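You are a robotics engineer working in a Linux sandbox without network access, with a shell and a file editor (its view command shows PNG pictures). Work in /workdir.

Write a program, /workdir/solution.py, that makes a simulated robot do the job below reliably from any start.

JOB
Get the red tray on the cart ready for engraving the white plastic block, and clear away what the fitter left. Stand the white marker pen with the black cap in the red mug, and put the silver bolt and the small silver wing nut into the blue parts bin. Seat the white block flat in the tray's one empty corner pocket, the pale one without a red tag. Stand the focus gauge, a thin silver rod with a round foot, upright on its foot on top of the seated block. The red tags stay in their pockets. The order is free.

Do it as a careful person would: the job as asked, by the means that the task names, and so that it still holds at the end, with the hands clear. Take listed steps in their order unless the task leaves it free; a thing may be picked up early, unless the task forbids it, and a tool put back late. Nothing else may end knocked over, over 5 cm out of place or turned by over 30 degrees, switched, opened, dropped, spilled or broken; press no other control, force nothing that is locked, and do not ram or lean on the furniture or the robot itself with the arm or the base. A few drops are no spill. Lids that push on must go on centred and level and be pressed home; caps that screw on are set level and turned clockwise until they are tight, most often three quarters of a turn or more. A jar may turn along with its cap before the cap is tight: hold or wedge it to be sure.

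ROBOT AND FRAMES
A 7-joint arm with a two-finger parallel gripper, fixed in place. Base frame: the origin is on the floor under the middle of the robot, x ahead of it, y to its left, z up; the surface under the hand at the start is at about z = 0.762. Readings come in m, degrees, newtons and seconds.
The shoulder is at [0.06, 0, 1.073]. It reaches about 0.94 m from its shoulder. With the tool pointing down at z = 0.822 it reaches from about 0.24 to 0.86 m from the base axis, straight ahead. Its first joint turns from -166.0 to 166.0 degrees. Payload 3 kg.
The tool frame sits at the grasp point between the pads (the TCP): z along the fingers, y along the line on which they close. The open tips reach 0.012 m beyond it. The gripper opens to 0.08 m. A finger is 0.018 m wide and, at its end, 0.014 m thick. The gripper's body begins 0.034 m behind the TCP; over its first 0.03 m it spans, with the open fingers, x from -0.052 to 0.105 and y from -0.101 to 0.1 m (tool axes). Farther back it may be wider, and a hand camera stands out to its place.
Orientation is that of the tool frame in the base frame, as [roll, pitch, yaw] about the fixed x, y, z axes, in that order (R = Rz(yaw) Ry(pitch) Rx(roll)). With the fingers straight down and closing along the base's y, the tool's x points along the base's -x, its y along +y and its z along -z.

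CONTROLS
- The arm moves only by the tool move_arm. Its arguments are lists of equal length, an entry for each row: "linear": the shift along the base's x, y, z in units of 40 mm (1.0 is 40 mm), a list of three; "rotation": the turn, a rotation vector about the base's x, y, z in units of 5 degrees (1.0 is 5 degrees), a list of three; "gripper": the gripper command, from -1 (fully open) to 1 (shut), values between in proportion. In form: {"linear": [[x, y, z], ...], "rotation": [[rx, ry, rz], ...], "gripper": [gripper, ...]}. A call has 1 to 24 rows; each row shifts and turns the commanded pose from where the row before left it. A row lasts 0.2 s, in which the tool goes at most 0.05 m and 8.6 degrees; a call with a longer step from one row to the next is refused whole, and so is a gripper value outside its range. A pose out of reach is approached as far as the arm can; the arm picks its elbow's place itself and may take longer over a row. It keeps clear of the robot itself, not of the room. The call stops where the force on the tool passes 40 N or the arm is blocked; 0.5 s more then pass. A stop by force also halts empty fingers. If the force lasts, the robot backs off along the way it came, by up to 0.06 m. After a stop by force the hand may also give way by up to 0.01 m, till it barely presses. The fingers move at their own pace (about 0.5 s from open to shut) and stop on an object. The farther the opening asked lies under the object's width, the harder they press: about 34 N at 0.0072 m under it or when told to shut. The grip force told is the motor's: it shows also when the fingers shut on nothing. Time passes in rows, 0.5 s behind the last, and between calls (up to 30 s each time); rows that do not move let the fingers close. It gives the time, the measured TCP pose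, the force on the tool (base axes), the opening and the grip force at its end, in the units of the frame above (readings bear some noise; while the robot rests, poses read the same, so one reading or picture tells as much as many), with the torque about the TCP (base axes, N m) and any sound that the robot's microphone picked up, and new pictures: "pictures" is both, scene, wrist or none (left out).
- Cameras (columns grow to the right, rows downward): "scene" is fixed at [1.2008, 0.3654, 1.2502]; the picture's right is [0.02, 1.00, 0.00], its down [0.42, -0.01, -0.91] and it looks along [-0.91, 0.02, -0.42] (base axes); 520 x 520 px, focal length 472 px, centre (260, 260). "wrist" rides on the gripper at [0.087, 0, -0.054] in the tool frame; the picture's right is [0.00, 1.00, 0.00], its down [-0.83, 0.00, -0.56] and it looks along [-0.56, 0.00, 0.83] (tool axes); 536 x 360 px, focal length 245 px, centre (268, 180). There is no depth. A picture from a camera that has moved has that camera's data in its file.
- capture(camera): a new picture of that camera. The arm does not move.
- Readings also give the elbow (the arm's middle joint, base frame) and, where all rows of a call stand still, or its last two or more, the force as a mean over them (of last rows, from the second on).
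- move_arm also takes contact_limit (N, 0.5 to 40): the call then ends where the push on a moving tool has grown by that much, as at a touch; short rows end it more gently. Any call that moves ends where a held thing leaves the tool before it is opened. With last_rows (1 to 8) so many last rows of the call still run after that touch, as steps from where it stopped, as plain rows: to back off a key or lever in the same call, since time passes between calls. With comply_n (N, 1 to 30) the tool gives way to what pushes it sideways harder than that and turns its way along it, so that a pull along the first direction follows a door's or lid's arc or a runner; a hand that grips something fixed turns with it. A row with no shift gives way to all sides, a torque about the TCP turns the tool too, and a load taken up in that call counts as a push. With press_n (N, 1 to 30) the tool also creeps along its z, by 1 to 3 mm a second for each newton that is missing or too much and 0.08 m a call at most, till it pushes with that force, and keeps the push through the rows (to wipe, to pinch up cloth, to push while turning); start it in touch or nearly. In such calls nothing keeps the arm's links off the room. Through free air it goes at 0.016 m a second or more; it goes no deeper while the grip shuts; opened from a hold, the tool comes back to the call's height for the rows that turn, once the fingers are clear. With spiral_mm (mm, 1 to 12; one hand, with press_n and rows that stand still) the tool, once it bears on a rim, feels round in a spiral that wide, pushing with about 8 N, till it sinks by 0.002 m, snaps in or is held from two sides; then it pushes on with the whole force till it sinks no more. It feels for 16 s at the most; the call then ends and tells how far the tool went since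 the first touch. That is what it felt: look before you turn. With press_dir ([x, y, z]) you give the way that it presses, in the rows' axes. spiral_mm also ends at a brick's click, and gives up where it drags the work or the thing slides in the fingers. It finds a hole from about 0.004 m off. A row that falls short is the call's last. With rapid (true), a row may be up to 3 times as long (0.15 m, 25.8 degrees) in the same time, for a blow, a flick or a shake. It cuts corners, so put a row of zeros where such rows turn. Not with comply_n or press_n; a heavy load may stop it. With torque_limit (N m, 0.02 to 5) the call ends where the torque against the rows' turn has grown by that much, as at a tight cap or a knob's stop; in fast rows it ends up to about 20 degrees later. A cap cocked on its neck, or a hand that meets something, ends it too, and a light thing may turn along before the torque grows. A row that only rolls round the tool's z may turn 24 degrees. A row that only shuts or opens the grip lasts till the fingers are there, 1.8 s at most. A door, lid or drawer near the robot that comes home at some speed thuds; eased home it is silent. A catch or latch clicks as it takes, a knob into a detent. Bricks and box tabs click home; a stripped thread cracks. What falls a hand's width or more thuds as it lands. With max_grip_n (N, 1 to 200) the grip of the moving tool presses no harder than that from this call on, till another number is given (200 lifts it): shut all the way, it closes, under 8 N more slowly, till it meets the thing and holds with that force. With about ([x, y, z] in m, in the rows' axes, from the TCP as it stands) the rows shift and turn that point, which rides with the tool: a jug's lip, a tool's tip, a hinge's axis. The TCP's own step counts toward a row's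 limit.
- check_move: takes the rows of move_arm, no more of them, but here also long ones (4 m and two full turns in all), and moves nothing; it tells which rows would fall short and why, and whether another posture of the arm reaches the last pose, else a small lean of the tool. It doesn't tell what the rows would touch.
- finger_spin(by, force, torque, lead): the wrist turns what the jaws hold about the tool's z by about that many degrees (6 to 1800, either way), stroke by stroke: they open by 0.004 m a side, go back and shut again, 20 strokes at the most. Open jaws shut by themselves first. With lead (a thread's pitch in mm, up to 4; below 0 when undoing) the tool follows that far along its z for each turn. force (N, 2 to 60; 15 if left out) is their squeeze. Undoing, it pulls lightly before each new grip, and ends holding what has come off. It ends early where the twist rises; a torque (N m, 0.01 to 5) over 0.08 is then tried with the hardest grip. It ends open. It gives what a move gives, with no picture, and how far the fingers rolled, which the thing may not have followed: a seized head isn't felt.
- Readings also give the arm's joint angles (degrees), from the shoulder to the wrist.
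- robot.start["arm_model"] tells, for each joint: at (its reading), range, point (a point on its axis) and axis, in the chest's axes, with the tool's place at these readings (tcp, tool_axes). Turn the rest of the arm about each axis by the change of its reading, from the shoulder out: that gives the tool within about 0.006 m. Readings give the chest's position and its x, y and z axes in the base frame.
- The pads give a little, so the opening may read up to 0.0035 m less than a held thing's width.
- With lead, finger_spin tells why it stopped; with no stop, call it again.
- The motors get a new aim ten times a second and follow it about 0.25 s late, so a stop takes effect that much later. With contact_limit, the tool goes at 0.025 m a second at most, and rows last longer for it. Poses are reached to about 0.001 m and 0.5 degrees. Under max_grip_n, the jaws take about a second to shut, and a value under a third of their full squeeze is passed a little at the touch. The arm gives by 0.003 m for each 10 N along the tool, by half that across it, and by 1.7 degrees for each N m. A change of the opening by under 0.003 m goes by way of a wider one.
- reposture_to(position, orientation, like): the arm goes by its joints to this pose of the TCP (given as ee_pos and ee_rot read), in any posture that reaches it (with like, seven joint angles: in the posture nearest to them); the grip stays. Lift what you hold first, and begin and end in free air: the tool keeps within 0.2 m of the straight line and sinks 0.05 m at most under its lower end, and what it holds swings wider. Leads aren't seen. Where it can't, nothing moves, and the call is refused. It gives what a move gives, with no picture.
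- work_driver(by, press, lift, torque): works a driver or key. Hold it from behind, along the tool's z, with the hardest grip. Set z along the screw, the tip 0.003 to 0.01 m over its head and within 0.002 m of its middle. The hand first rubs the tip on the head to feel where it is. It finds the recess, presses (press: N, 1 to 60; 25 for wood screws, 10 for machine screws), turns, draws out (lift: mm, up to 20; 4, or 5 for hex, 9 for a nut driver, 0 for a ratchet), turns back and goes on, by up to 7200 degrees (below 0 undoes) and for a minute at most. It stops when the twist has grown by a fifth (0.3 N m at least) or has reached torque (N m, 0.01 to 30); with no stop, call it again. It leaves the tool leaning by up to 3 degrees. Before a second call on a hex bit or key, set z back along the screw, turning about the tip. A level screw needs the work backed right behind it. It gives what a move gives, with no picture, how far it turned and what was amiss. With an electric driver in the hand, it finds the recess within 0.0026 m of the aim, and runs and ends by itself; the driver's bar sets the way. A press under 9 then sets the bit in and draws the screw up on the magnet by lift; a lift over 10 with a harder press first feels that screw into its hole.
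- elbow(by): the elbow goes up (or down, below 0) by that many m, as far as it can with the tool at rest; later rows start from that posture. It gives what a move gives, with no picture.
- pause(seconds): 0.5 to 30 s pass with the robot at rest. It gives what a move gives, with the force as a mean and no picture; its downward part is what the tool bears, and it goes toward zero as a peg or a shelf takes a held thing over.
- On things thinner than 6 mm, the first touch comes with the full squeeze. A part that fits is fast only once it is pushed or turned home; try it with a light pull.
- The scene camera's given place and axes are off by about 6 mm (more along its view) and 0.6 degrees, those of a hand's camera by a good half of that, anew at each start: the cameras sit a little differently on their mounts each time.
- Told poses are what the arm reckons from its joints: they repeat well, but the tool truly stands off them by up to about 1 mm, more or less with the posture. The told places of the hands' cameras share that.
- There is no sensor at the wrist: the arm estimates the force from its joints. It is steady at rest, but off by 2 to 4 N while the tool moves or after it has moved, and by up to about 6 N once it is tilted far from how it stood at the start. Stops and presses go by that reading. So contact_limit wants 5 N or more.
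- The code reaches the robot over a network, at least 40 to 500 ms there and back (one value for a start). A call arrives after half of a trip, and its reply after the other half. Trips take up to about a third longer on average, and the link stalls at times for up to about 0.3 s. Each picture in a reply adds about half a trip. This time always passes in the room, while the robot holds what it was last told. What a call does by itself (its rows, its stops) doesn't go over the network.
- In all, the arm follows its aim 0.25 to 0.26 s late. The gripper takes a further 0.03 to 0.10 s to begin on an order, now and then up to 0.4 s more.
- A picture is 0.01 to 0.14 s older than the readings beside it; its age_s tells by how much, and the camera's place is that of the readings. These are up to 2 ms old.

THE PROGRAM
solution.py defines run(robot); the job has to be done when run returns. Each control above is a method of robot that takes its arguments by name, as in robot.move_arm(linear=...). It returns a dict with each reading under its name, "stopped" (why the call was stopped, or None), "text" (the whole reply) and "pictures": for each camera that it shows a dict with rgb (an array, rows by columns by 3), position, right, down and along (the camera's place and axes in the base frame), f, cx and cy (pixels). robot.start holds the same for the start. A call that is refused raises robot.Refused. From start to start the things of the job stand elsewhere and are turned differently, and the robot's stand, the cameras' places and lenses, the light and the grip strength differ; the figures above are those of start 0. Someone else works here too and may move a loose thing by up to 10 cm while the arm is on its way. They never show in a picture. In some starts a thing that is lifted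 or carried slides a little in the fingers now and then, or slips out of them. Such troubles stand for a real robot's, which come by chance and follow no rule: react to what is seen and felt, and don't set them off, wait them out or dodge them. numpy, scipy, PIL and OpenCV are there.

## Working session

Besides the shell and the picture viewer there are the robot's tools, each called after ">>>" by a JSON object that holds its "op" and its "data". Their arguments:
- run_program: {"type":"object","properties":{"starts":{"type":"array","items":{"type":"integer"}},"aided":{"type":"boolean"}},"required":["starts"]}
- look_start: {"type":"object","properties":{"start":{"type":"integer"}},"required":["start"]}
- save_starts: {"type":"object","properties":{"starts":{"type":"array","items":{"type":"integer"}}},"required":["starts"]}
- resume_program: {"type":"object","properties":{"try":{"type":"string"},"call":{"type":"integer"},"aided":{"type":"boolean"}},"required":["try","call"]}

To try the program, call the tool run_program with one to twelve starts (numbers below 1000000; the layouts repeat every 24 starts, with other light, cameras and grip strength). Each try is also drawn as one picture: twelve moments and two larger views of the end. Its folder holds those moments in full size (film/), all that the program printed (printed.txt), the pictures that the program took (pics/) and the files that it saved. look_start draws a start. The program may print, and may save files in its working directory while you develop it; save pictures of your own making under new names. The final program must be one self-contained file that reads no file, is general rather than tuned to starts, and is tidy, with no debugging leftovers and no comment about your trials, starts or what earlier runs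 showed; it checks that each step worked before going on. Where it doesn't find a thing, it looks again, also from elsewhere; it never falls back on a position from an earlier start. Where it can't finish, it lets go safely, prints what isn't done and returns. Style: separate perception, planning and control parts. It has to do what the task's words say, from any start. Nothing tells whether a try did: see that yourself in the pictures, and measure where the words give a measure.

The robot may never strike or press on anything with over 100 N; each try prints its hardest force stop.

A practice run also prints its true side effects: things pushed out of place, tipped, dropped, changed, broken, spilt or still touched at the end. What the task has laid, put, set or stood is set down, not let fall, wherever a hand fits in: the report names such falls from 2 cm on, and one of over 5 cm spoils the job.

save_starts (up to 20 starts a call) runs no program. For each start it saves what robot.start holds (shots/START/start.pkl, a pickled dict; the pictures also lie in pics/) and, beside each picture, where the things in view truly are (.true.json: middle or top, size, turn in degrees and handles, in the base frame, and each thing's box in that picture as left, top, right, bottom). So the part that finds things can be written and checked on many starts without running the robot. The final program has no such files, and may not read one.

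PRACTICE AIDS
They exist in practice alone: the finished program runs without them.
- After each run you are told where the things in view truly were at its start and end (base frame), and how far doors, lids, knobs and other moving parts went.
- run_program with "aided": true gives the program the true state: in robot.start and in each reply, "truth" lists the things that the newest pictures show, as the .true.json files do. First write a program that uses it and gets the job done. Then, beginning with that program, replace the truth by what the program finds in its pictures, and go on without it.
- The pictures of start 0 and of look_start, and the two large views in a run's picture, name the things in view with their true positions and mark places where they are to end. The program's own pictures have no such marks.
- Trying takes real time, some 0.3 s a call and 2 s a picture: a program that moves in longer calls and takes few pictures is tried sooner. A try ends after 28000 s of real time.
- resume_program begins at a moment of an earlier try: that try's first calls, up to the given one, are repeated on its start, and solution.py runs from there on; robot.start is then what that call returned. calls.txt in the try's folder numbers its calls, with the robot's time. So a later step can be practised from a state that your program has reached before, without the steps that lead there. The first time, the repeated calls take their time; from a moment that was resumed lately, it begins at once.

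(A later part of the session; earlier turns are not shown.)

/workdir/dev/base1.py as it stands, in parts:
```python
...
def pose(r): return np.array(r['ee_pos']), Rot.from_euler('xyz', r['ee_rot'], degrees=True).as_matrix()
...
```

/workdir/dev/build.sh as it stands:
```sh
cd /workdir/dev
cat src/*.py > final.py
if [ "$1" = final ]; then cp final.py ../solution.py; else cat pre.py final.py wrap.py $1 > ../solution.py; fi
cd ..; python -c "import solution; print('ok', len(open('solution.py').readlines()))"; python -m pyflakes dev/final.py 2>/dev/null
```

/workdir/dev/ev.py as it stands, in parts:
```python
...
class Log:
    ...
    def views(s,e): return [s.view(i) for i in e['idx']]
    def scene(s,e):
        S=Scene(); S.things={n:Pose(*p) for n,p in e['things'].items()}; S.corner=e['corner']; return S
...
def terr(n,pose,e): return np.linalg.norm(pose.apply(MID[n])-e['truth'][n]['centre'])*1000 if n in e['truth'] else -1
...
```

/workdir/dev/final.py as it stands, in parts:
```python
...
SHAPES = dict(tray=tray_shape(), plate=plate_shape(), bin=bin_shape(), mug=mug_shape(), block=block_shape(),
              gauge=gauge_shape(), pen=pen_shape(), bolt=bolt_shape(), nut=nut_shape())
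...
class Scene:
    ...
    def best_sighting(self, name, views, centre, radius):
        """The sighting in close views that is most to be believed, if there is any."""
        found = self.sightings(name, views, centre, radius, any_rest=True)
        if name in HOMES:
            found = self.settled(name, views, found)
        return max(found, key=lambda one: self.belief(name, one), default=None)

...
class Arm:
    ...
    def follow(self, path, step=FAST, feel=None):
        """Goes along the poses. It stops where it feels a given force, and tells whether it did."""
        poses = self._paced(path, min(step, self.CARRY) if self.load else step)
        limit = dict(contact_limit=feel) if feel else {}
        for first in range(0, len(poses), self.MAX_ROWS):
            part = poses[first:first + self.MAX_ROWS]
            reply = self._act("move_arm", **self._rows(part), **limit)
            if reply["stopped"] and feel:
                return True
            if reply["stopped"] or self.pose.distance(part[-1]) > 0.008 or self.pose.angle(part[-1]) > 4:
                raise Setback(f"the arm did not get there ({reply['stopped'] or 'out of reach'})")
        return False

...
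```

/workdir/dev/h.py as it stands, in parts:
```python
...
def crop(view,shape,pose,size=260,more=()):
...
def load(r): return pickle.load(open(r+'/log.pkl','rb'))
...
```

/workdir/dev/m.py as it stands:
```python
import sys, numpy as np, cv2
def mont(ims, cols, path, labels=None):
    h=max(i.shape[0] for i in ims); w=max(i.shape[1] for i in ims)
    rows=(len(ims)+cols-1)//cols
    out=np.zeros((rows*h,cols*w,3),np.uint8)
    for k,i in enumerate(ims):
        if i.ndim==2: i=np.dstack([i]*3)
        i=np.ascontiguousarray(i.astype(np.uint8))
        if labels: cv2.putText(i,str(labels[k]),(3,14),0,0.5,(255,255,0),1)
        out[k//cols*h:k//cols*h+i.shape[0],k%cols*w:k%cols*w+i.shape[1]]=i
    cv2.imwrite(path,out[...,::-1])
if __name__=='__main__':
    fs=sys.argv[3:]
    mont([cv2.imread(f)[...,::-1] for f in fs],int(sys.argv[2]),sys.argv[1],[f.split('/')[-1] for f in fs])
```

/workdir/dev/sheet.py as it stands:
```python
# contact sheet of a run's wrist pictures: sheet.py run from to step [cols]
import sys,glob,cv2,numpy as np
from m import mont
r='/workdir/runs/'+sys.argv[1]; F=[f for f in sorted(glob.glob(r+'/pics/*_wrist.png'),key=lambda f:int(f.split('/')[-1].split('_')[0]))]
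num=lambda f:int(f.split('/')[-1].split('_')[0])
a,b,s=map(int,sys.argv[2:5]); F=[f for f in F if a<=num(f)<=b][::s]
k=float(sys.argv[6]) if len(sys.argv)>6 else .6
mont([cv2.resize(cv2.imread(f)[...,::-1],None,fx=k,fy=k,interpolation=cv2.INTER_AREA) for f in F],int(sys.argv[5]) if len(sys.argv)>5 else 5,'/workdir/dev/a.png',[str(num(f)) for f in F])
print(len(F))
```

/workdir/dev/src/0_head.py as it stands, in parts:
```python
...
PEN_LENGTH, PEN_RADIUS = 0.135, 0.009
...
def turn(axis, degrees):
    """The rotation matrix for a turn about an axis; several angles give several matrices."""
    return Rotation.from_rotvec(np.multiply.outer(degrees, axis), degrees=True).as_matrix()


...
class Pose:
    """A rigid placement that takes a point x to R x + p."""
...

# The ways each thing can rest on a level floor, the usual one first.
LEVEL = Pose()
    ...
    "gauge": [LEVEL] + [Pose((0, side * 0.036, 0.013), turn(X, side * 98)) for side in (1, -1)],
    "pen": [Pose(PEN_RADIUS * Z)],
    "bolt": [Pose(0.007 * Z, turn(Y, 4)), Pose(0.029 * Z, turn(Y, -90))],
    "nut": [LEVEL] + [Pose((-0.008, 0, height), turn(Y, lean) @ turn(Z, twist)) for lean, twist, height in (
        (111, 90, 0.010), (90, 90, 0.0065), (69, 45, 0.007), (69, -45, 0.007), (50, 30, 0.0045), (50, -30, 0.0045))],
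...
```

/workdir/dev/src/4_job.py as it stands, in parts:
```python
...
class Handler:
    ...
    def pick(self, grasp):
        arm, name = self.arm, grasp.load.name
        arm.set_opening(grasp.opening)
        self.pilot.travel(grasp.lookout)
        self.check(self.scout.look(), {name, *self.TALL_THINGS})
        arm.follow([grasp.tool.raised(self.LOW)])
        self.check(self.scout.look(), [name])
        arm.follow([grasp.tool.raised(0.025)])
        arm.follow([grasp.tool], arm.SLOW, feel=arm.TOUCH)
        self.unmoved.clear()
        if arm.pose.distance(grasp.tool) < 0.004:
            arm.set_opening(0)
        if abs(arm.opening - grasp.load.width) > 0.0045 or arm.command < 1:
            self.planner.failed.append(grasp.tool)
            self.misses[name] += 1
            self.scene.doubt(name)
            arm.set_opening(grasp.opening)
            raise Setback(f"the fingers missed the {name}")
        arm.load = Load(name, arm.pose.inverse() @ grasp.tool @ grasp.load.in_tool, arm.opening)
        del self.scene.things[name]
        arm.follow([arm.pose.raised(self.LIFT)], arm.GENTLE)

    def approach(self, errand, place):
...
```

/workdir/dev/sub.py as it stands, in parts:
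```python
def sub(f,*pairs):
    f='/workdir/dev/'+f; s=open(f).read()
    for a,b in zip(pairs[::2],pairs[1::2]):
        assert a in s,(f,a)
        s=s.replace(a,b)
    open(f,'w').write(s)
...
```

View /workdir/dev/a.png

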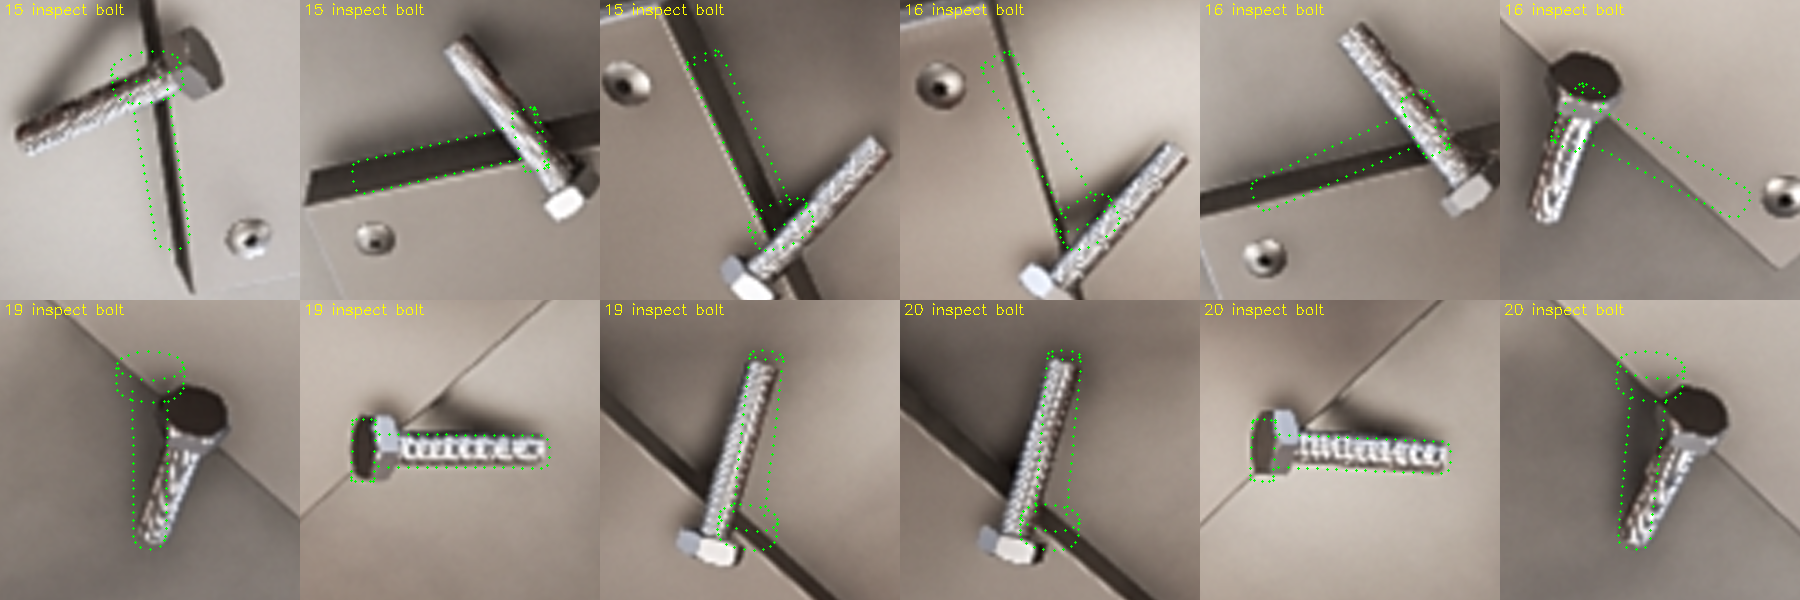

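```bash
cd /workdir/dev; export OMP_NUM_THREADS=1 OPENBLAS_NUM_THREADS=1; cat bench.py; cat > t.py <<'E'
from sub import *
sub('src/0_head.py','''    "pen": [Pose(PEN_RADIUS * Z)],
    "bolt": [Pose(0.007 * Z, turn(Y, 4)), Pose(0.029 * Z, turn(Y, -90))],
''','''    "pen": [Pose(height * Z, turn(Y, lean)) for lean, height in ((0, PEN_RADIUS), (10, 0.021), (-10, 0.021))],
    "bolt": [Pose(height * Z, turn(Y, lean)) for lean, height in ((4, 0.007), (23, 0.016), (-18, 0.017), (-90, 0.029))],
''','# The ways each thing can rest on a level floor, the usual one first.','# The ways each thing can rest on a level floor, or lean on a step. The usual one comes first.')
E
python t.py; cat > t.py <<'E'
from ev import *
L=Log('020_start0')
for i in (15,16,19,20,17,18,21):
    e=L.events[i]; S=L.scene(e); t=time.time()
    f=S.best_sighting('bolt',L.views(e),e['centre'],.13)
    print(i,round(f.score,2),round(terr('bolt',f.pose,e),1),np.degrees(np.arcsin(f.pose.R[2,0])).round(),round(time.time()-t,1))
E
python t.py
```

```text
# true and false scores of the small things on logged close views. usage: bench.py TAG names [code]
from ev import *
import h
from multiprocessing import Pool
for a in sys.argv[3:]: exec(a,vars(h))
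NS=sys.argv[2].split(',')
def job(r):
    L=Log(r); out=[]; falses=0; seen={}
    for i,e in enumerate(L.events):
        if e['kind']!='inspect' or not e['idx'] or L.pics[e['idx'][0]]['load']: continue
        V=None
        for n in NS:
            if n not in e['truth']: continue
            c=np.array(e['truth'][n]['centre']); d=np.hypot(*(c-e['centre'])[:2]); S=L.scene(e); id=f'{L.name[1:3]}s{L.name.split("start")[1]}:{i}'
            where=lambda P:'bin' if S.over('bin',BIN_SIZE,P.p) else 'home' if S.is_home(n,P) else 'tray' if S.over('tray',TRAY_SIZE,P.p) else 'cart'
            if e['name']==n and d<.07:
                key=(n,*np.round(c,2)); seen[key]=seen.get(key,0)+1
                if seen[key]>6: continue
                V=V or L.views(e); F=S.sightings(n,V,c,.012,True); F=S.settled(n,V,F)
                f=max([f for f in F if terr(n,f.pose,e)<8],key=lambda f:f.score,default=None)
                out.append((n,True,where(Pose(c)),id,f.score if f else 0,f and (f.pose.p,f.pose.R),r,i))
            elif 'nofalse' not in sys.argv[1] and 'bin' in S.things and e['name'] in HOMES and i%3==0 and falses<6*len(NS):
                falses+=1; V=V or L.views(e); F=[f for f in S.sightings(n,V,e['centre'],.09,True) if terr(n,f.pose,e)>35]; F=S.settled(n,V,F)
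                f=max(F,key=lambda f:f.score,default=None)
                if f: out.append((n,False,where(f.pose),id,f.score,(f.pose.p,f.pose.R),r,i))
    return out
if __name__=='__main__':
    t0=time.time()
    with Pool(2) as p: R=sum(p.map(job,sorted(logs(),key=lambda r:-os.path.getsize(r+'/log.pkl')),1),[])
    pickle.dump(R,open(f'/tmp/bench_{sys.argv[1]}.pkl','wb'))
    for n in NS:
        for t in(True,False):
            for w in('tray','cart','bin','home'):
                Q=sorted([x for x in R if x[:3]==(n,t,w)],key=lambda x:x[4]*(1 if t else -1))
                if Q: print(n,'TRUE ' if t else 'false',w,len(Q),f'med {np.median([x[4] for x in Q]):.2f} |',' '.join(f'{x[4]:.2f}@{x[3]}' for x in Q[:7]))
    print(f'{time.time()-t0:.0f}s')
15 0.35 3.0 -23.0 1.4
16 0.31 2.8 -23.0 1.3
19 0.34 2.9 -23.0 1.4
20 0.32 3.1 -23.0 1.3
17 0.2 251.9 -4.0 1.6
18 0.2 216.9 -4.0 1.6
21 0.18 269.9 -4.0 1.4
```

```bash
cd /workdir/dev; export OMP_NUM_THREADS=1 OPENBLAS_NUM_THREADS=1; timeout 3000 python bench.py lean bolt,pen
```

```text
bolt TRUE  tray 56 med 0.41 | 0.32@16s40:6 0.33@14s25:6 0.34@11s17:6 0.34@15s31:6 0.35@17s53:6 0.35@11s20:6 0.35@20s4:7
bolt TRUE  cart 28 med 0.38 | 0.28@20s6:16 0.31@20s9:24 0.31@20s0:16 0.32@12s43:15 0.32@20s1:32 0.32@20s0:20 0.32@20s9:34
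bolt TRUE  bin 55 med 0.35 | 0.25@16s70:16 0.26@17s50:16 0.27@15s33:16 0.28@17s56:16 0.28@17s58:16 0.29@17s54:16 0.30@12s46:16
bolt false tray 34 med 0.17 | 0.23@16s59:36 0.23@20s6:15 0.22@17s49:69 0.21@17s60:66 0.21@16s59:66 0.20@20s9:15 0.20@20s0:18
bolt false cart 119 med 0.15 | 0.33@17s60:57 0.30@12s46:63 0.26@10s9:66 0.26@14s26:45 0.26@10s0:24 0.24@20s9:6 0.24@20s1:6
bolt false bin 8 med 0.15 | 0.21@11s11:9 0.17@12s42:27 0.16@10s9:3 0.16@15s31:33 0.15@17s57:3 0.15@15s33:3 0.15@14s46:54
pen TRUE  tray 57 med 0.66 | 0.51@12s42:4 0.53@13s42:4 0.56@17s58:4 0.58@15s36:4 0.60@15s34:4 0.61@20s10:5 0.61@12s37:4
pen TRUE  cart 60 med 0.00 | 0.00@11s11:65 0.00@12s37:56 0.00@12s42:61 0.00@11s20:47 0.00@12s43:51 0.00@10s9:36 0.00@12s46:47
pen false tray 52 med 0.06 | 0.30@20s6:15 0.27@19s128:18 0.24@12s42:36 0.23@20s10:57 0.22@20s9:15 0.18@14s46:48 0.09@16s59:66
pen false cart 151 med 0.09 | 0.20@14s26:3 0.20@15s26:3 0.20@20s4:30 0.19@17s50:24 0.19@15s31:24 0.19@20s9:42 0.17@12s42:30
pen false bin 7 med 0.11 | 0.15@15s33:3 0.15@17s57:3 0.14@10s9:3 0.11@12s46:24 0.07@16s47:39 0.05@11s11:24 0.04@17s60:15
302s
```

```bash
cd /workdir/dev; export OMP_NUM_THREADS=1 OPENBLAS_NUM_THREADS=1; cat > t.py <<'E'
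from ev import *
R=pickle.load(open('/tmp/bench_lean.pkl','rb'))
Q=sorted([x for x in R if x[:2]==('bolt',False)],key=lambda x:-x[4])[:6]
ims=[];lab=[]
for x in Q:
    L=Log(x[6]); e=L.events[x[7]]; P=Pose(*x[5])
    for v in L.views(e)[:3]: ims.append(crop(v,SHAPES['bolt'],P,260)); lab.append(f'{x[3]} {x[4]:.2f} {np.degrees(np.arcsin(P.R[2,0])):.0f}')
mont(ims,6,'a.png',lab)
E
python t.py
```

```text
(no output)
```

View /workdir/dev/a.png

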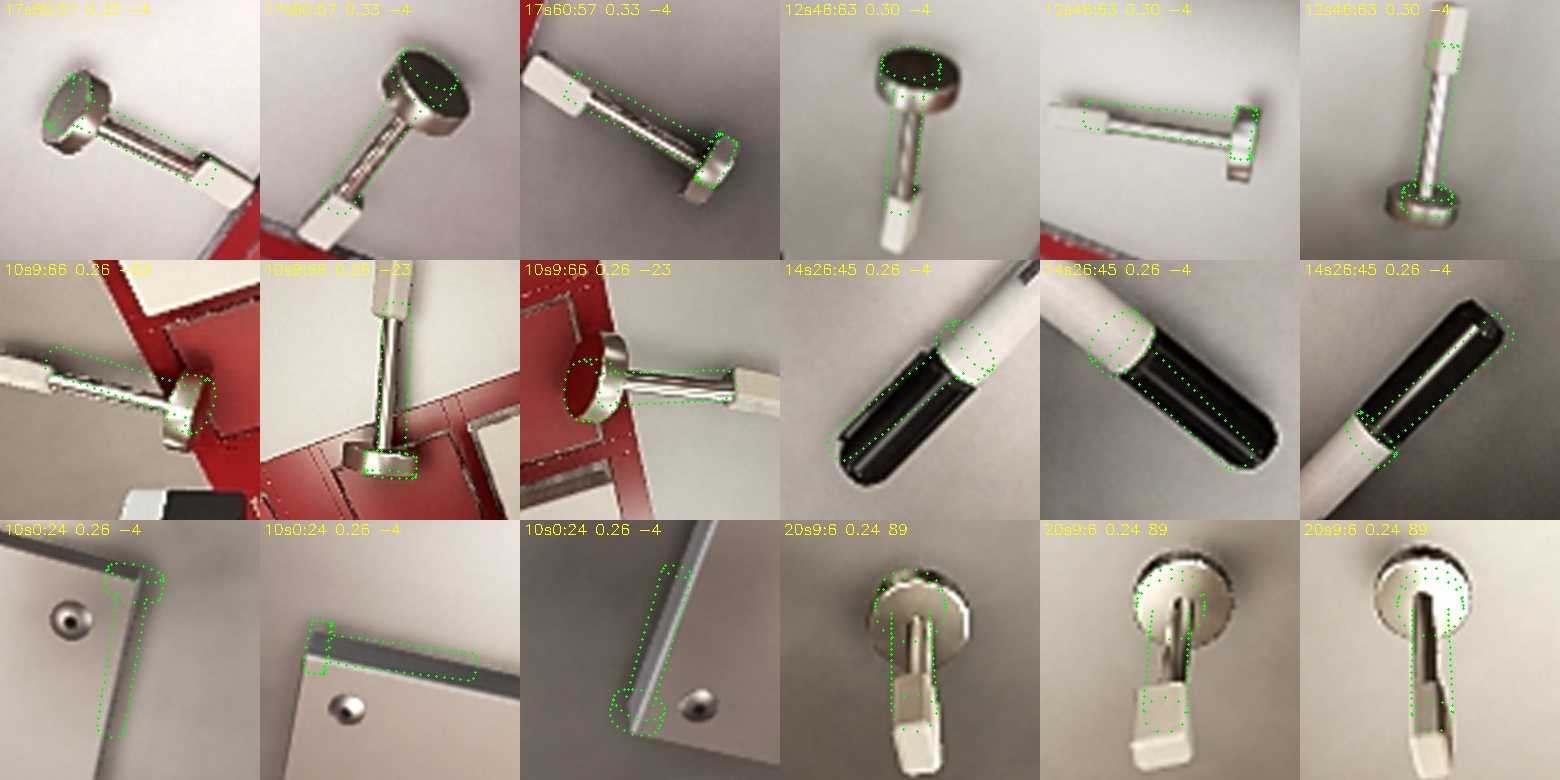

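```bash
cd /workdir/dev; export OMP_NUM_THREADS=1 OPENBLAS_NUM_THREADS=1; cat > t.py <<'E'
from sub import *
sub('src/4_job.py','''        del self.scene.things[name]
        arm.follow''','''        del self.scene.things[name]
        self.misses[name] = 0
        arm.follow''')
E
python t.py; awk 'length>120{print FILENAME": "FNR}' src/*.py; sh build.sh final; cp -r src src_021
cat > t.py <<'E'
import re,collections
s=open('/workdir/solution.py').read()
w=collections.Counter(re.findall(r'[A-Za-z_][A-Za-z_0-9]*',s))
defs=set(re.findall(r'(?:def|class) (\w+)',s))|set(re.findall(r'\b([A-Z][A-Z_]{2,})\b',s))
print([d for d in defs if w[d]<2])
E
python t.py; grep -n -i -E "start [0-9]|trial|debug|TODO|truth|open\(|pickle" ../solution.py
```

```text
ok 1813
['MORPH_ELLIPSE', '__matmul__', 'MORPH_OPEN']
```

>>> {"op": "run_program", "data": {"starts": [132,133,134,135,136,137,138,139,140,141,142,143]}}

```text
start 132: the program ran to its end; ended at 639 s after 410 calls; force stops 0; side effects: none; picture: runs/021_start132/film.png
truly, at the start (base frame, m): marker pen middle [0.607, 0.087, 0.778], turned -90.0 degrees; red mug middle [0.313, 0.312, 0.811], turned 95.0 degrees; bolt middle [0.789, -0.089, 0.778], turned -90.0 degrees; parts bin middle [0.405, -0.325, 0.824], turned 16.0 degrees; wing nut middle [0.792, 0.105, 0.779], turned -90.0 degrees; white plastic block middle [0.623, -0.26, 0.769], turned 128.0 degrees; red tray corner pocket top [0.646, -0.117, 0.766], turned -87.0 degrees; focus gauge middle [0.41, 0.049, 0.798], turned -58.0 degrees; nut middle [0.426, -0.228, 0.77], turned 107.0 degrees; nut middle [0.434, -0.261, 0.77], turned 154.0 degrees; nut middle [0.396, -0.237, 0.77], turned 120.0 degrees; nut middle [0.406, -0.27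, 0.77], turned 115.0 degrees; nut middle [0.365, -0.246, 0.77], turned 110.0 degrees; nut middle [0.375, -0.279, 0.77], turned 126.0 degrees; nut middle [0.384, -0.307, 0.77], turned 121.0 degrees; nut middle [0.34, -0.258, 0.77], turned 140.0 degrees
truly, at the end (base frame, m): marker pen middle [0.304, 0.285, 0.833], turned -138.0 degrees; red mug middle [0.313, 0.312, 0.811], turned 95.0 degrees; parts bin middle [0.405, -0.325, 0.824], turned 16.0 degrees; white plastic block middle [0.647, -0.118, 0.773], turned 93.0 degrees; red tray corner pocket top [0.646, -0.117, 0.766], turned -87.0 degrees; focus gauge middle [0.645, -0.117, 0.817], turned -60.0 degrees; red tag blank middle [0.701, -0.114, 0.768], turned -87.0 degrees; red tag blank middle [0.641, -0.035, 0.768], turned -87.0 degrees; red tag blank middle [0.696, -0.032, 0.768], turned -87.0 degrees; red tag blank middle [0.778, -0.109, 0.768], turned -87.0 degrees; red tag blank middle [0.773, -0.027, 0.768], turned -87.0 degrees; red tray middle [0.732, 0.012, 0.765], turned -87.0 degrees; red tag blank middle [0.833, -0.106, 0.768], turned -87.0 degrees; red tag blank middle [0.636, 0.047, 0.768], turned -87.0 degrees; red tag blank middle [0.691, 0.051, 0.768], turned -87.0 degrees; red tag blank middle [0.828, -0.024, 0.768], turned -87.0 degrees
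All done.

start 133: the program ran to its end; ended at 455 s after 405 calls; force stops 0; side effects: none; picture: runs/021_start133/film.png
truly, at the start (base frame, m): marker pen middle [0.562, -0.297, 0.778], turned -135.0 degrees; red mug middle [0.544, -0.032, 0.811], turned 113.0 degrees; bolt middle [0.566, -0.55, 0.778], turned -135.0 degrees; parts bin middle [0.04, -0.458, 0.824], turned 40.0 degrees; wing nut middle [0.705, -0.415, 0.779], turned -135.0 degrees; white plastic block middle [0.265, -0.422, 0.769], turned -160.0 degrees; red tray corner pocket top [0.445, -0.469, 0.766], turned -131.0 degrees; focus gauge middle [0.329, -0.371, 0.798], turned 8.0 degrees
truly, at the end (base frame, m): marker pen middle [0.56, -0.039, 0.833], turned -133.0 degrees; red mug middle [0.544, -0.032, 0.811], turned 113.0 degrees; parts bin middle [0.04, -0.458, 0.824], turned 40.0 degrees; white plastic block middle [0.443, -0.468, 0.773], turned -132.0 degrees; red tray corner pocket top [0.445, -0.469, 0.766], turned -131.0 degrees; focus gauge middle [0.442, -0.467, 0.817], turned 0.0 degrees; red tag blank middle [0.486, -0.505, 0.768], turned -131.0 degrees; red tag blank middle [0.5, -0.407, 0.768], turned -131.0 degrees; red tag blank middle [0.541, -0.444, 0.768], turned -131.0 degrees; red tag blank middle [0.544, -0.556, 0.768], turned -131.0 degrees; red tray middle [0.597, -0.438, 0.765], turned -131.0 degrees; red tag blank middle [0.598, -0.495, 0.768], turned -131.0 degrees; red tag blank middle [0.554, -0.345, 0.768], turned -131.0 degrees; red tag blank middle [0.595, -0.382, 0.768], turned -131.0 degrees; red tag blank middle [0.585, -0.593, 0.768], turned -131.0 degrees; red tag blank middle [0.653, -0.433, 0.768], turned -131.0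 degrees
All done.

start 134: the program ran to its end; ended at 599 s after 505 calls; force stops 0; side effects: none; picture: runs/021_start134/film.png
truly, at the start (base frame, m): marker pen middle [0.607, 0.188, 0.778], turned -90.0 degrees; red mug middle [0.397, 0.324, 0.811], turned 93.0 degrees; bolt middle [0.789, 0.011, 0.778], turned -90.0 degrees; parts bin middle [0.378, -0.365, 0.824], turned 40.0 degrees; wing nut middle [0.792, 0.205, 0.779], turned -90.0 degrees; white plastic block middle [0.373, -0.007, 0.769], turned 6.0 degrees; red tray corner pocket top [0.646, -0.017, 0.766], turned -87.0 degrees; focus gauge middle [0.494, 0.024, 0.798], turned -46.0 degrees; nut middle [0.379, -0.294, 0.77], turned 178.0 degrees; nut middle [0.357, -0.314, 0.77], turned 139.0 degrees; red tag blank middle [0.641, 0.065, 0.768], turned -87.0 degrees; red tag blank middle [0.701, -0.014, 0.768], turned -87.0 degrees
truly, at the end (base frame, m): marker pen middle [0.385, 0.295, 0.834], turned -138.0 degrees; red mug middle [0.397, 0.324, 0.811], turned 93.0 degrees; parts bin middle [0.378, -0.365, 0.824], turned 40.0 degrees; white plastic block middle [0.646, -0.016, 0.773], turned 94.0 degrees; red tray corner pocket top [0.646, -0.017, 0.766], turned -87.0 degrees; focus gauge middle [0.646, -0.015, 0.817], turned -60.0 degrees; red tag blank middle [0.641, 0.065, 0.768], turned -87.0 degrees; red tag blank middle [0.701, -0.014, 0.768], turned -87.0 degrees; red tag blank middle [0.696, 0.068, 0.768], turned -87.0 degrees; red tag blank middle [0.636, 0.147, 0.768], turned -87.0 degrees; red tag blank middle [0.777, -0.009, 0.768], turned -87.0 degrees; red tray middle [0.732, 0.112, 0.765], turned -87.0 degrees; red tag blank middle [0.773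, 0.073, 0.768], turned -87.0 degrees; red tag blank middle [0.691, 0.151, 0.768], turned -87.0 degrees; red tag blank middle [0.833, -0.006, 0.768], turned -87.0 degrees; red tag blank middle [0.768, 0.156, 0.768], turned -87.0 degrees
the block slipped out of the fingers
the gauge slipped out of the fingers
All done.

start 135: the program ran to its end; ended at 544 s after 489 calls; force stops 0; side effects: wing nut was let fall 2 cm into its place; picture: runs/021_start135/film.png
truly, at the start (base frame, m): marker pen middle [0.367, 0.562, 0.778], turned -45.0 degrees; red mug middle [0.071, 0.666, 0.811], turned -125.0 degrees; bolt middle [0.621, 0.566, 0.778], turned -45.0 degrees; parts bin middle [0.679, -0.006, 0.824], turned -32.0 degrees; wing nut middle [0.486, 0.705, 0.779], turned -45.0 degrees; white plastic block middle [0.523, 0.291, 0.769], turned -14.0 degrees; red tray corner pocket top [0.54, 0.445, 0.766], turned -42.0 degrees; focus gauge middle [0.423, 0.158, 0.798], turned -170.0 degrees; nut middle [0.721, 0.031, 0.77], turned 67.0 degrees; nut middle [0.738, 0.06, 0.77], turned 72.0 degrees; nut middle [0.746, 0.016, 0.77], turned 106.0 degrees; nut middle [0.765, 0.044, 0.77], turned 60.0 degrees
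truly, at the end (base frame, m): marker pen middle [0.092, 0.694, 0.834], turned 57.0 degrees; red mug middle [0.071, 0.666, 0.811], turned -125.0 degrees; parts bin middle [0.679, -0.006, 0.824], turned -32.0 degrees; white plastic block middle [0.539, 0.443, 0.773], turned -41.0 degrees; red tray corner pocket top [0.54, 0.445, 0.766], turned -41.0 degrees; focus gauge middle [0.532, 0.433, 0.817], turned -180.0 degrees; red tag blank middle [0.576, 0.486, 0.768], turned -41.0 degrees; red tag blank middle [0.478, 0.499, 0.768], turned -41.0 degrees; red tag blank middle [0.515, 0.541, 0.768], turned -41.0 degrees; red tag blank middle [0.627, 0.544, 0.768], turned -42.0 degrees; red tag blank middle [0.565, 0.598, 0.768], turned -42.0 degrees; red tray middle [0.509, 0.597, 0.765], turned -41.0 degrees; red tag blank middle [0.664, 0.585, 0.768], turned -41.0 degrees; red tag blank middle [0.416, 0.554, 0.768], turned -41.0 degrees; red tag blank middle [0.453, 0.595, 0.768], turned -41.0 degrees; red tag blank middle [0.602, 0.639, 0.768], turned -41.0 degrees
the block slipped out of the fingers
the gauge slipped out of the fingers
All done.

start 136: the program ran to its end; ended at 644 s after 516 calls; force stops 0; side effects: none; picture: runs/021_start136/film.png
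truly, at the start (base frame, m): marker pen middle [0.657, 0.187, 0.778], turned -90.0 degrees; red mug middle [0.339, 0.263, 0.811], turned -117.0 degrees; bolt middle [0.839, 0.011, 0.778], turned -90.0 degrees; parts bin middle [0.531, -0.303, 0.824], turned -21.0 degrees; wing nut middle [0.842, 0.205, 0.779], turned -90.0 degrees; white plastic block middle [0.56, -0.125, 0.769], turned 4.0 degrees; red tray corner pocket top [0.696, -0.017, 0.766], turned -87.0 degrees; focus gauge middle [0.548, 0.096, 0.798], turned 167.0 degrees
truly, at the end (base frame, m): marker pen middle [0.344, 0.29, 0.832], turned -74.0 degrees; red mug middle [0.339, 0.263, 0.811], turned -117.0 degrees; parts bin middle [0.531, -0.303, 0.824], turned -21.0 degrees; white plastic block middle [0.697, -0.018, 0.773], turned 93.0 degrees; red tray corner pocket top [0.696, -0.017, 0.766], turned -87.0 degrees; focus gauge middle [0.696, -0.017, 0.817], turned 165.0 degrees; red tag blank middle [0.691, 0.065, 0.768], turned -87.0 degrees; red tag blank middle [0.751, -0.014, 0.768], turned -87.0 degrees; red tag blank middle [0.746, 0.068, 0.768], turned -87.0 degrees; red tag blank middle [0.686, 0.147, 0.768], turned -87.0 degrees; red tag blank middle [0.828, -0.009, 0.768], turned -87.0 degrees; red tray middle [0.782, 0.112, 0.765], turned -87.0 degrees; red tag blank middle [0.823, 0.073, 0.768], turned -87.0 degrees; red tag blank middle [0.741, 0.151, 0.768], turned -87.0 degrees; red tag blank middle [0.883, -0.006, 0.768], turned -87.0 degrees; red tag blank middle [0.818, 0.155, 0.768], turned -86.0 degrees
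the nut slipped out of the fingers
the fingers missed the nut
All done.

start 137: the program ran to its end; ended at 746 s after 488 calls; force stops 0; side effects: none; picture: runs/021_start137/film.png
truly, at the start (base frame, m): marker pen middle [0.332, 0.597, 0.778], turned -45.0 degrees; red mug middle [0.353, 0.442, 0.811], turned 95.0 degrees; bolt middle [0.586, 0.601, 0.778], turned -45.0 degrees; parts bin middle [0.617, 0.141, 0.824], turned 110.0 degrees; wing nut middle [0.451, 0.74, 0.779], turned -45.0 degrees; white plastic block middle [0.478, 0.339, 0.769], turned 73.0 degrees; red tray corner pocket top [0.504, 0.48, 0.766], turned -42.0 degrees; focus gauge middle [0.304, 0.255, 0.798], turned 7.0 degrees
truly, at the end (base frame, m): marker pen middle [0.343, 0.432, 0.833], turned -44.0 degrees; red mug middle [0.353, 0.442, 0.811], turned 95.0 degrees; parts bin middle [0.617, 0.141, 0.824], turned 110.0 degrees; white plastic block middle [0.504, 0.479, 0.773], turned 138.0 degrees; red tray corner pocket top [0.504, 0.48, 0.766], turned -41.0 degrees; focus gauge middle [0.503, 0.479, 0.817], turned 0.0 degrees; red tag blank middle [0.443, 0.535, 0.768], turned -41.0 degrees; red tag blank middle [0.541, 0.521, 0.768], turned -41.0 degrees; red tag blank middle [0.479, 0.576, 0.768], turned -41.0 degrees; red tag blank middle [0.381, 0.589, 0.768], turned -41.0 degrees; red tag blank middle [0.592, 0.579, 0.768], turned -42.0 degrees; red tray middle [0.474, 0.632, 0.765], turned -41.0 degrees; red tag blank middle [0.53, 0.634, 0.768], turned -41.0 degrees; red tag blank middle [0.417, 0.631, 0.768], turned -41.0 degrees; red tag blank middle [0.628, 0.62, 0.768], turned -42.0 degrees; red tag blank middle [0.468, 0.688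, 0.768], turned -41.0 degrees
the block slipped out of the fingers
the gauge slipped out of the fingers
All done.

start 138: the program ran to its end; ended at 625 s after 448 calls; force stops 0; side effects: none; picture: runs/021_start138/film.png
truly, at the start (base frame, m): marker pen middle [0.403, 0.527, 0.778], turned -45.0 degrees; red mug middle [0.25, 0.408, 0.811], turned -10.0 degrees; bolt middle [0.657, 0.53, 0.778], turned -45.0 degrees; parts bin middle [0.694, -0.068, 0.824], turned 36.0 degrees; wing nut middle [0.521, 0.669, 0.779], turned -45.0 degrees; white plastic block middle [0.303, 0.239, 0.769], turned 25.0 degrees; red tray corner pocket top [0.575, 0.409, 0.766], turned -42.0 degrees; focus gauge middle [0.445, 0.202, 0.798], turned 63.0 degrees; red tag blank middle [0.39, 0.573, 0.768], turned -42.0 degrees; red tag blank middle [0.452, 0.519, 0.768], turned -42.0 degrees; red tag blank middle [0.426, 0.615, 0.768], turned -42.0 degrees; red tag blank middle [0.513, 0.464, 0.768], turned -42.0 degrees; red tag blank middle [0.488, 0.56, 0.768], turned -42.0 degrees; red tag blank middle [0.55, 0.505, 0.768], turned -42.0 degrees
truly, at the end (base frame, m): marker pen middle [0.225, 0.4, 0.833], turned -116.0 degrees; red mug middle [0.25, 0.408, 0.811], turned -10.0 degrees; parts bin middle [0.694, -0.068, 0.824], turned 36.0 degrees; wing nut middle [0.688, -0.11, 0.771], turned -32.0 degrees; white plastic block middle [0.575, 0.41, 0.773], turned -41.0 degrees; red tray corner pocket top [0.575, 0.409, 0.766], turned -41.0 degrees; focus gauge middle [0.568, 0.407, 0.817], turned -120.0 degrees; red tag blank middle [0.513, 0.464, 0.768], turned -41.0 degrees; red tag blank middle [0.612, 0.451, 0.768], turned -41.0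 degrees; red tag blank middle [0.55, 0.505, 0.768], turned -41.0 degrees; red tag blank middle [0.663, 0.508, 0.768], turned -42.0 degrees; red tag blank middle [0.452, 0.519, 0.768], turned -41.0 degrees; red tray middle [0.544, 0.561, 0.765], turned -41.0 degrees; red tag blank middle [0.601, 0.563, 0.768], turned -42.0 degrees; red tag blank middle [0.488, 0.56, 0.768], turned -41.0 degrees; red tag blank middle [0.699, 0.549, 0.768], turned -41.0 degrees
the gauge slipped out of the fingers
All done.

start 139: the program ran to its end; ended at 696 s after 529 calls; force stops 0; side effects: none; picture: runs/021_start139/film.png
truly, at the start (base frame, m): marker pen middle [0.607, 0.137, 0.778], turned -90.0 degrees; red mug middle [0.36, 0.184, 0.811], turned -126.0 degrees; bolt middle [0.789, -0.039, 0.778], turned -90.0 degrees; parts bin middle [0.486, -0.285, 0.824], turned 77.0 degrees; wing nut middle [0.792, 0.155, 0.779], turned -90.0 degrees; white plastic block middle [0.377, -0.016, 0.769], turned 167.0 degrees; red tray corner pocket top [0.646, -0.067, 0.766], turned -87.0 degrees; focus gauge middle [0.446, -0.113, 0.798], turned 100.0 degrees; nut middle [0.412, -0.219, 0.77], turned 168.0 degrees; nut middle [0.405, -0.249, 0.77], turned -180.0 degrees; nut middle [0.444, -0.228, 0.77], turned -145.0 degrees; nut middle [0.438, -0.257, 0.77], turned 176.0 degrees; nut middle [0.397, -0.281, 0.77], turned 171.0 degrees; nut middle [0.432, -0.288, 0.77], turned -174.0 degrees; nut middle [0.396, -0.309, 0.77], turned -160.0 degrees; nut middle [0.46, -0.294, 0.77], turned -179.0 degrees
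truly, at the end (base frame, m): red mug middle [0.36, 0.184, 0.811], turned -126.0 degrees; parts bin middle [0.486, -0.285, 0.824], turned 77.0 degrees; white plastic block middle [0.646, -0.068, 0.773], turned 94.0 degrees; red tray corner pocket top [0.646, -0.067, 0.766], turned -87.0 degrees; focus gauge middle [0.645, -0.066, 0.817], turned 105.0 degrees; red tag blank middle [0.701, -0.064, 0.768], turned -87.0 degrees; red tag blank middle [0.641, 0.015, 0.768], turned -87.0 degrees; red tag blank middle [0.696, 0.018, 0.768], turned -87.0 degrees; red tag blank middle [0.777, -0.06, 0.768], turned -86.0 degrees; red tag blank middle [0.773, 0.023, 0.768], turned -87.0 degrees; red tray middle [0.732, 0.062, 0.765], turned -87.0 degrees; red tag blank middle [0.833, -0.056, 0.768], turned -87.0 degrees; red tag blank middle [0.636, 0.097, 0.768], turned -87.0 degrees; red tag blank middle [0.691, 0.101, 0.768], turned -87.0 degrees; red tag blank middle [0.828, 0.026, 0.768], turned -87.0 degrees; red tag blank middle [0.768, 0.105, 0.768], turned -87.0 degrees
the bolt slipped out of the fingers
the block slipped out of the fingers
All done.

start 140: the program ran to its end; ended at 565 s after 510 calls; force stops 0; side effects: wing nut was dropped, not set down; wing nut was let fall 17 cm into its place; picture: runs/021_start140/film.png
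truly, at the start (base frame, m): marker pen middle [0.607, 0.138, 0.778], turned -90.0 degrees; red mug middle [0.506, 0.329, 0.811], turned -108.0 degrees; bolt middle [0.789, -0.039, 0.778], turned -90.0 degrees; parts bin middle [0.423, -0.34, 0.824], turned 130.0 degrees; wing nut middle [0.792, 0.155, 0.779], turned -90.0 degrees; white plastic block middle [0.488, 0.023, 0.769], turned -60.0 degrees; red tray corner pocket top [0.646, -0.067, 0.766], turned -87.0 degrees; focus gauge middle [0.382, -0.122, 0.798], turned 155.0 degrees; nut middle [0.352, -0.339, 0.77], turned -92.0 degrees; nut middle [0.415, -0.366, 0.77], turned -126.0 degrees; nut middle [0.372, -0.361, 0.77], turned -131.0 degrees; nut middle [0.393, -0.385, 0.77], turned -121.0 degrees; nut middle [0.436, -0.39, 0.77], turned -92.0 degrees; nut middle [0.326, -0.359, 0.77], turned -139.0 degrees; nut middle [0.346, -0.383, 0.77], turned -127.0 degrees; nut middle [0.412, -0.406, 0.77], turned -110.0 degrees
truly, at the end (base frame, m): marker pen middle [0.513, 0.338, 0.831], turned -86.0 degrees; red mug middle [0.506, 0.329, 0.811], turned -108.0 degrees; parts bin middle [0.423, -0.34, 0.824], turned 130.0 degrees; white plastic block middle [0.646, -0.067, 0.773], turned -87.0 degrees; red tray corner pocket top [0.646, -0.067, 0.766], turned -86.0 degrees; focus gauge middle [0.648, -0.06, 0.817], turned 30.0 degrees; red tag blank middle [0.641, 0.015, 0.768], turned -86.0 degrees; red tag blank middle [0.701, -0.064, 0.768], turned -86.0 degrees; red tag blank middle [0.696, 0.018, 0.768], turned -86.0 degrees; red tag blank middle [0.636, 0.097, 0.768], turned -86.0 degrees; red tag blank middle [0.778, -0.059, 0.768], turned -87.0 degrees; red tray middle [0.732, 0.062, 0.765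], turned -86.0 degrees; red tag blank middle [0.773, 0.023, 0.768], turned -86.0 degrees; red tag blank middle [0.691, 0.101, 0.768], turned -86.0 degrees; red tag blank middle [0.833, -0.056, 0.768], turned -86.0 degrees; red tag blank middle [0.768, 0.106, 0.768], turned -86.0 degrees
the nut slipped out of the fingers
the pen slipped out of the fingers
the gauge slipped out of the fingers
All done.

start 141: the program ran to its end; ended at 528 s after 415 calls; force stops 0; side effects: none; picture: runs/021_start141/film.png
truly, at the start (base frame, m): marker pen middle [0.607, 0.188, 0.778], turned -90.0 degrees; red mug middle [0.367, 0.337, 0.811], turned -90.0 degrees; bolt middle [0.789, 0.011, 0.778], turned -90.0 degrees; parts bin middle [0.367, -0.214, 0.824], turned 112.0 degrees; wing nut middle [0.792, 0.205, 0.779], turned -90.0 degrees; white plastic block middle [0.438, 0.012, 0.769], turned -170.0 degrees; red tray corner pocket top [0.646, -0.017, 0.766], turned -87.0 degrees; focus gauge middle [0.446, 0.146, 0.798], turned 110.0 degrees
truly, at the end (base frame, m): marker pen middle [0.355, 0.349, 0.833], turned -137.0 degrees; red mug middle [0.367, 0.337, 0.811], turned -90.0 degrees; parts bin middle [0.367, -0.214, 0.824], turned 112.0 degrees; white plastic block middle [0.645, -0.018, 0.773], turned -87.0 degrees; red tray corner pocket top [0.646, -0.017, 0.766], turned -86.0 degrees; focus gauge middle [0.644, -0.019, 0.817], turned 105.0 degrees; red tag blank middle [0.641, 0.065, 0.768], turned -86.0 degrees; red tag blank middle [0.701, -0.014, 0.768], turned -86.0 degrees; red tag blank middle [0.696, 0.068, 0.768], turned -86.0 degrees; red tag blank middle [0.636, 0.147, 0.768], turned -86.0 degrees; red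 tag blank middle [0.778, -0.009, 0.768], turned -87.0 degrees; red tray middle [0.732, 0.112, 0.765], turned -86.0 degrees; red tag blank middle [0.773, 0.073, 0.768], turned -86.0 degrees; red tag blank middle [0.691, 0.151, 0.768], turned -86.0 degrees; red tag blank middle [0.833, -0.006, 0.768], turned -86.0 degrees; red tag blank middle [0.768, 0.156, 0.768], turned -86.0 degrees
All done.

start 142: the program ran to its end; ended at 593 s after 401 calls; force stops 0; side effects: none; picture: runs/021_start142/film.png
truly, at the start (base frame, m): marker pen middle [0.657, 0.087, 0.778], turned -90.0 degrees; red mug middle [0.419, 0.365, 0.811], turned 92.0 degrees; bolt middle [0.839, -0.089, 0.778], turned -90.0 degrees; parts bin middle [0.488, -0.441, 0.824], turned -148.0 degrees; wing nut middle [0.842, 0.105, 0.779], turned -90.0 degrees; white plastic block middle [0.425, -0.063, 0.769], turned 155.0 degrees; red tray corner pocket top [0.696, -0.117, 0.766], turned -87.0 degrees; focus gauge middle [0.584, 0.006, 0.798], turned 112.0 degrees; red tag blank middle [0.691, -0.035, 0.768], turned -87.0 degrees
truly, at the end (base frame, m): marker pen middle [0.418, 0.359, 0.832], turned -88.0 degrees; red mug middle [0.419, 0.365, 0.811], turned 92.0 degrees; parts bin middle [0.488, -0.441, 0.824], turned -148.0 degrees; white plastic block middle [0.697, -0.117, 0.773], turned 94.0 degrees; red tray corner pocket top [0.696, -0.117, 0.766], turned -87.0 degrees; focus gauge middle [0.698, -0.118, 0.817], turned 105.0 degrees; red tag blank middle [0.691, -0.035, 0.768], turned -87.0 degrees; red tag blank middle [0.751, -0.114, 0.768], turned -87.0 degrees; red tag blank middle [0.746, -0.032, 0.768], turned -87.0 degrees; red tag blank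 middle [0.828, -0.109, 0.768], turned -87.0 degrees; red tray middle [0.782, 0.012, 0.765], turned -87.0 degrees; red tag blank middle [0.686, 0.047, 0.768], turned -87.0 degrees; red tag blank middle [0.823, -0.027, 0.768], turned -87.0 degrees; red tag blank middle [0.741, 0.051, 0.768], turned -87.0 degrees; red tag blank middle [0.883, -0.106, 0.768], turned -87.0 degrees; red tag blank middle [0.818, 0.055, 0.768], turned -87.0 degrees
All done.

start 143: the program ran to its end; ended at 673 s after 609 calls; force stops 0; side effects: none; picture: runs/021_start143/film.png
truly, at the start (base frame, m): marker pen middle [0.707, 0.188, 0.778], turned -90.0 degrees; red mug middle [0.453, 0.471, 0.811], turned -55.0 degrees; bolt middle [0.889, 0.011, 0.778], turned -90.0 degrees; parts bin middle [0.531, -0.344, 0.824], turned -40.0 degrees; wing nut middle [0.892, 0.205, 0.779], turned -90.0 degrees; white plastic block middle [0.454, 0.035, 0.769], turned -111.0 degrees; red tray corner pocket top [0.746, -0.017, 0.766], turned -87.0 degrees; focus gauge middle [0.522, -0.121, 0.798], turned 133.0 degrees; red tag blank middle [0.741, 0.065, 0.768], turned -87.0 degrees; nut middle [0.55, -0.253, 0.77], turned 83.0 degrees; red tag blank middle [0.736, 0.147, 0.768], turned -87.0 degrees; nut middle [0.575, -0.267, 0.77], turned 54.0 degrees; nut middle [0.53, -0.277, 0.77], turned 80.0 degrees
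truly, at the end (base frame, m): marker pen middle [0.43, 0.482, 0.833], turned -157.0 degrees; red mug middle [0.453, 0.471, 0.811], turned -55.0 degrees; parts bin middle [0.531, -0.344, 0.824], turned -40.0 degrees; wing nut middle [0.477, -0.348, 0.776], turned -144.0 degrees; white plastic block middle [0.746, -0.018, 0.773], turned -86.0 degrees; red tray corner pocket top [0.746, -0.017, 0.766], turned -86.0 degrees; focus gauge middle [0.744, -0.016, 0.817], turned 135.0 degrees; red tag blank middle [0.801, -0.014, 0.768], turned -86.0 degrees; red tag blank middle [0.741, 0.065, 0.768], turned -86.0 degrees; red tag blank middle [0.796, 0.068, 0.768], turned -86.0 degrees; red tag blank middle [0.878, -0.009, 0.768], turned -87.0 degrees; red tag blank middle [0.873, 0.073, 0.768], turned -87.0 degrees; red tray middle [0.832, 0.112, 0.765], turned -86.0 degrees; red tag blank middle [0.933, -0.006, 0.768], turned -86.0 degrees; red tag blank middle [0.736, 0.147, 0.768], turned -86.0 degrees; red tag blank middle [0.791, 0.151, 0.768], turned -86.0 degrees
the bolt slipped out of the fingers
the bolt slipped out of the fingers
the block may have been moved
the block slipped out of the fingers
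All done.
```

```bash
cd /workdir/runs/021_start140; ls; wc -l calls.txt; grep -n -i "left\|stopped" calls.txt | cut -c1-220 | head -20; sed -n 1,3p calls.txt | cut -c1-300; cat ../../dev/raw.py | head -40; ls ../018_start123
```

```text
calls.txt
film
film.png
pics
printed.txt
solution.py
510 calls.txt
1 1.1 s pause
2 1.1 s capture
3 2.1 s check_move
# an unaided run's pictures, replayed through the survey's perception
from h import *
import json
class Raw:
    def __init__(s,r,opening=.08):
        s.r='/workdir/runs/'+r; num=lambda f:int(f.split('/')[-1].split('_')[0])
        s.files={num(f):f for f in sorted(glob.glob(s.r+'/pics/*_wrist.png'),key=num)}; s.nums=list(s.files)[1:]; s.mount=LEVEL
        s.S=Scene(); s.over=[s.view(n) for n in s.nums[:5]]; s.tv=[s.view(n) for n in s.nums[5:9]]
        c=np.mean([v.pose.p for v in s.tv],0); f=s.S.sightings('tray',s.tv,c,.3)[0]; s.mount=s.S.note_tray(s.tv+s.over,f.pose)
    def view(s,n,opening=.08):
        f=s.files[n]; p=json.load(open(f[:-3]+'json')); p['rgb']=cv2.imread(f)[...,::-1].copy()
        cam=Pose(p['position'],np.column_stack([p['right'],p['down'],p['along']])); tool=cam@CAMERA_IN_TOOL.inverse()
        v=View(p,s.mount,[tool.apply(b.surface(1)) for b in finger_solids(opening)+knuckles(opening)]); v.rgb=p['rgb']; v.tool=tool; return v
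calls.txt
film
film.png
pics
printed.txt
solution.py
```

```bash
cd /workdir/runs/021_start140; sed -n 185,275p calls.txt | tr '\n' ';' | sed 's/move_arm/mv/g;s/check_move/ck/g'; echo; awk '/capture/{n++; printf "%d:%d ", n,$1}' calls.txt | cut -c1-900; ls pics | head -8
```

```text
185 213.9 s mv;186 213.9 s ck;187 216.3 s mv;188 217.4 s elbow;189 218.5 s pause;190 218.5 s capture;191 220.0 s mv;192 221.1 s pause;193 221.1 s capture;194 222.2 s mv;195 223.8 s mv;196 224.8 s mv;197 226.1 s mv;198 226.4 s ck;199 226.4 s ck;200 230.4 s mv;201 231.4 s pause;202 231.5 s capture;203 231.9 s ck;204 232.8 s mv;205 239.6 s mv;206 241.2 s mv;207 242.1 s mv;208 243.5 s mv;209 244.8 s mv;210 244.9 s ck;211 245.0 s ck;212 247.9 s mv;213 249.0 s pause;214 249.0 s capture;215 249.2 s ck;216 249.2 s ck;217 252.6 s mv;218 253.6 s pause;219 253.7 s capture;220 253.8 s ck;221 253.9 s ck;222 259.2 s mv;223 261.8 s mv;224 262.8 s pause;225 262.9 s capture;226 265.8 s ck;227 265.8 s ck;228 266.8 s mv;229 266.8 s ck;230 272.2 s mv;231 276.4 s mv;232 277.9 s elbow;233 278.9 s pause;234 279.0 s capture;235 280.5 s mv;236 281.5 s pause;237 281.6 s capture;238 282.8 s mv;239 284.4 s mv;240 285.8 s mv;241 287.2 s mv;242 287.5 s ck;243 287.5 s ck;244 292.7 s mv;245 293.7 s mv;246 293.8 s ck;247 293.9 s ck;248 295.8 s mv;249 296.8 s pause;250 296.9 s capture;251 297.1 s ck;252 297.1 s ck;253 300.5 s mv;254 301.3 s elbow;255 302.4 s pause;256 302.4 s capture;257 302.6 s ck;258 302.6 s ck;259 306.0 s mv;260 307.1 s elbow;261 308.1 s pause;262 308.2 s capture;263 309.2 s ck;264 309.2 s ck;265 312.6 s mv;266 313.6 s pause;267 313.7 s capture;268 313.9 s ck;269 313.9 s ck;270 315.5 s mv;271 316.5 s pause;272 316.6 s capture;273 316.7 s ck;274 316.8 s ck;275 322.1 s mv;
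1:2 2:7 3:11 4:15 5:19 6:24 7:29 8:35 9:41 10:46 11:53 12:58 13:65 14:70 15:75 16:80 17:85 18:90 19:96 20:102 21:108 22:114 23:120 24:126 25:132 26:138 27:145 28:150 29:155 30:160 31:166 32:172 33:177 34:182 35:190 36:193 37:202 38:214 39:219 40:225 41:234 42:237 43:250 44:256 45:262 46:267 47:272 48:278 49:284 50:291 51:297 52:304 53:307 54:322 55:327 56:332 57:338 58:344 59:350 60:357 61:360 62:369 63:381 64:386 65:392 66:400 67:403 68:412 69:424 70:429 71:434 72:441 73:444 74:458 75:463 76:468 77:475 78:478 79:488 80:500 81:505 82:510 
000_scene.json
000_scene.png
000_wrist.json
000_wrist.png
002_scene.json
002_scene.png
008_wrist.json
008_wrist.png
```

```bash
cd /workdir/dev; export OMP_NUM_THREADS=1 OPENBLAS_NUM_THREADS=1; ls ../runs/021_start140/pics | grep wrist.png | tr '\n' ' ' | sed 's/_wrist.png//g'; python sheet.py 021_start140 185 300 1 5 .65
```

```text
000 008 012 017 021 027 033 040 047 053 062 067 075 082 087 093 100 106 113 120 127 133 140 147 154 160 169 174 180 185 192 198 204 209 218 221 231 244 250 256 266 270 284 290 296 302 307 313 320 327 333 341 344 360 365 370 376 383 389 396 399 409 422 427 433 442 445 454 467 472 477 484 487 502 507 512 519 523 533 545 550 556 16
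```

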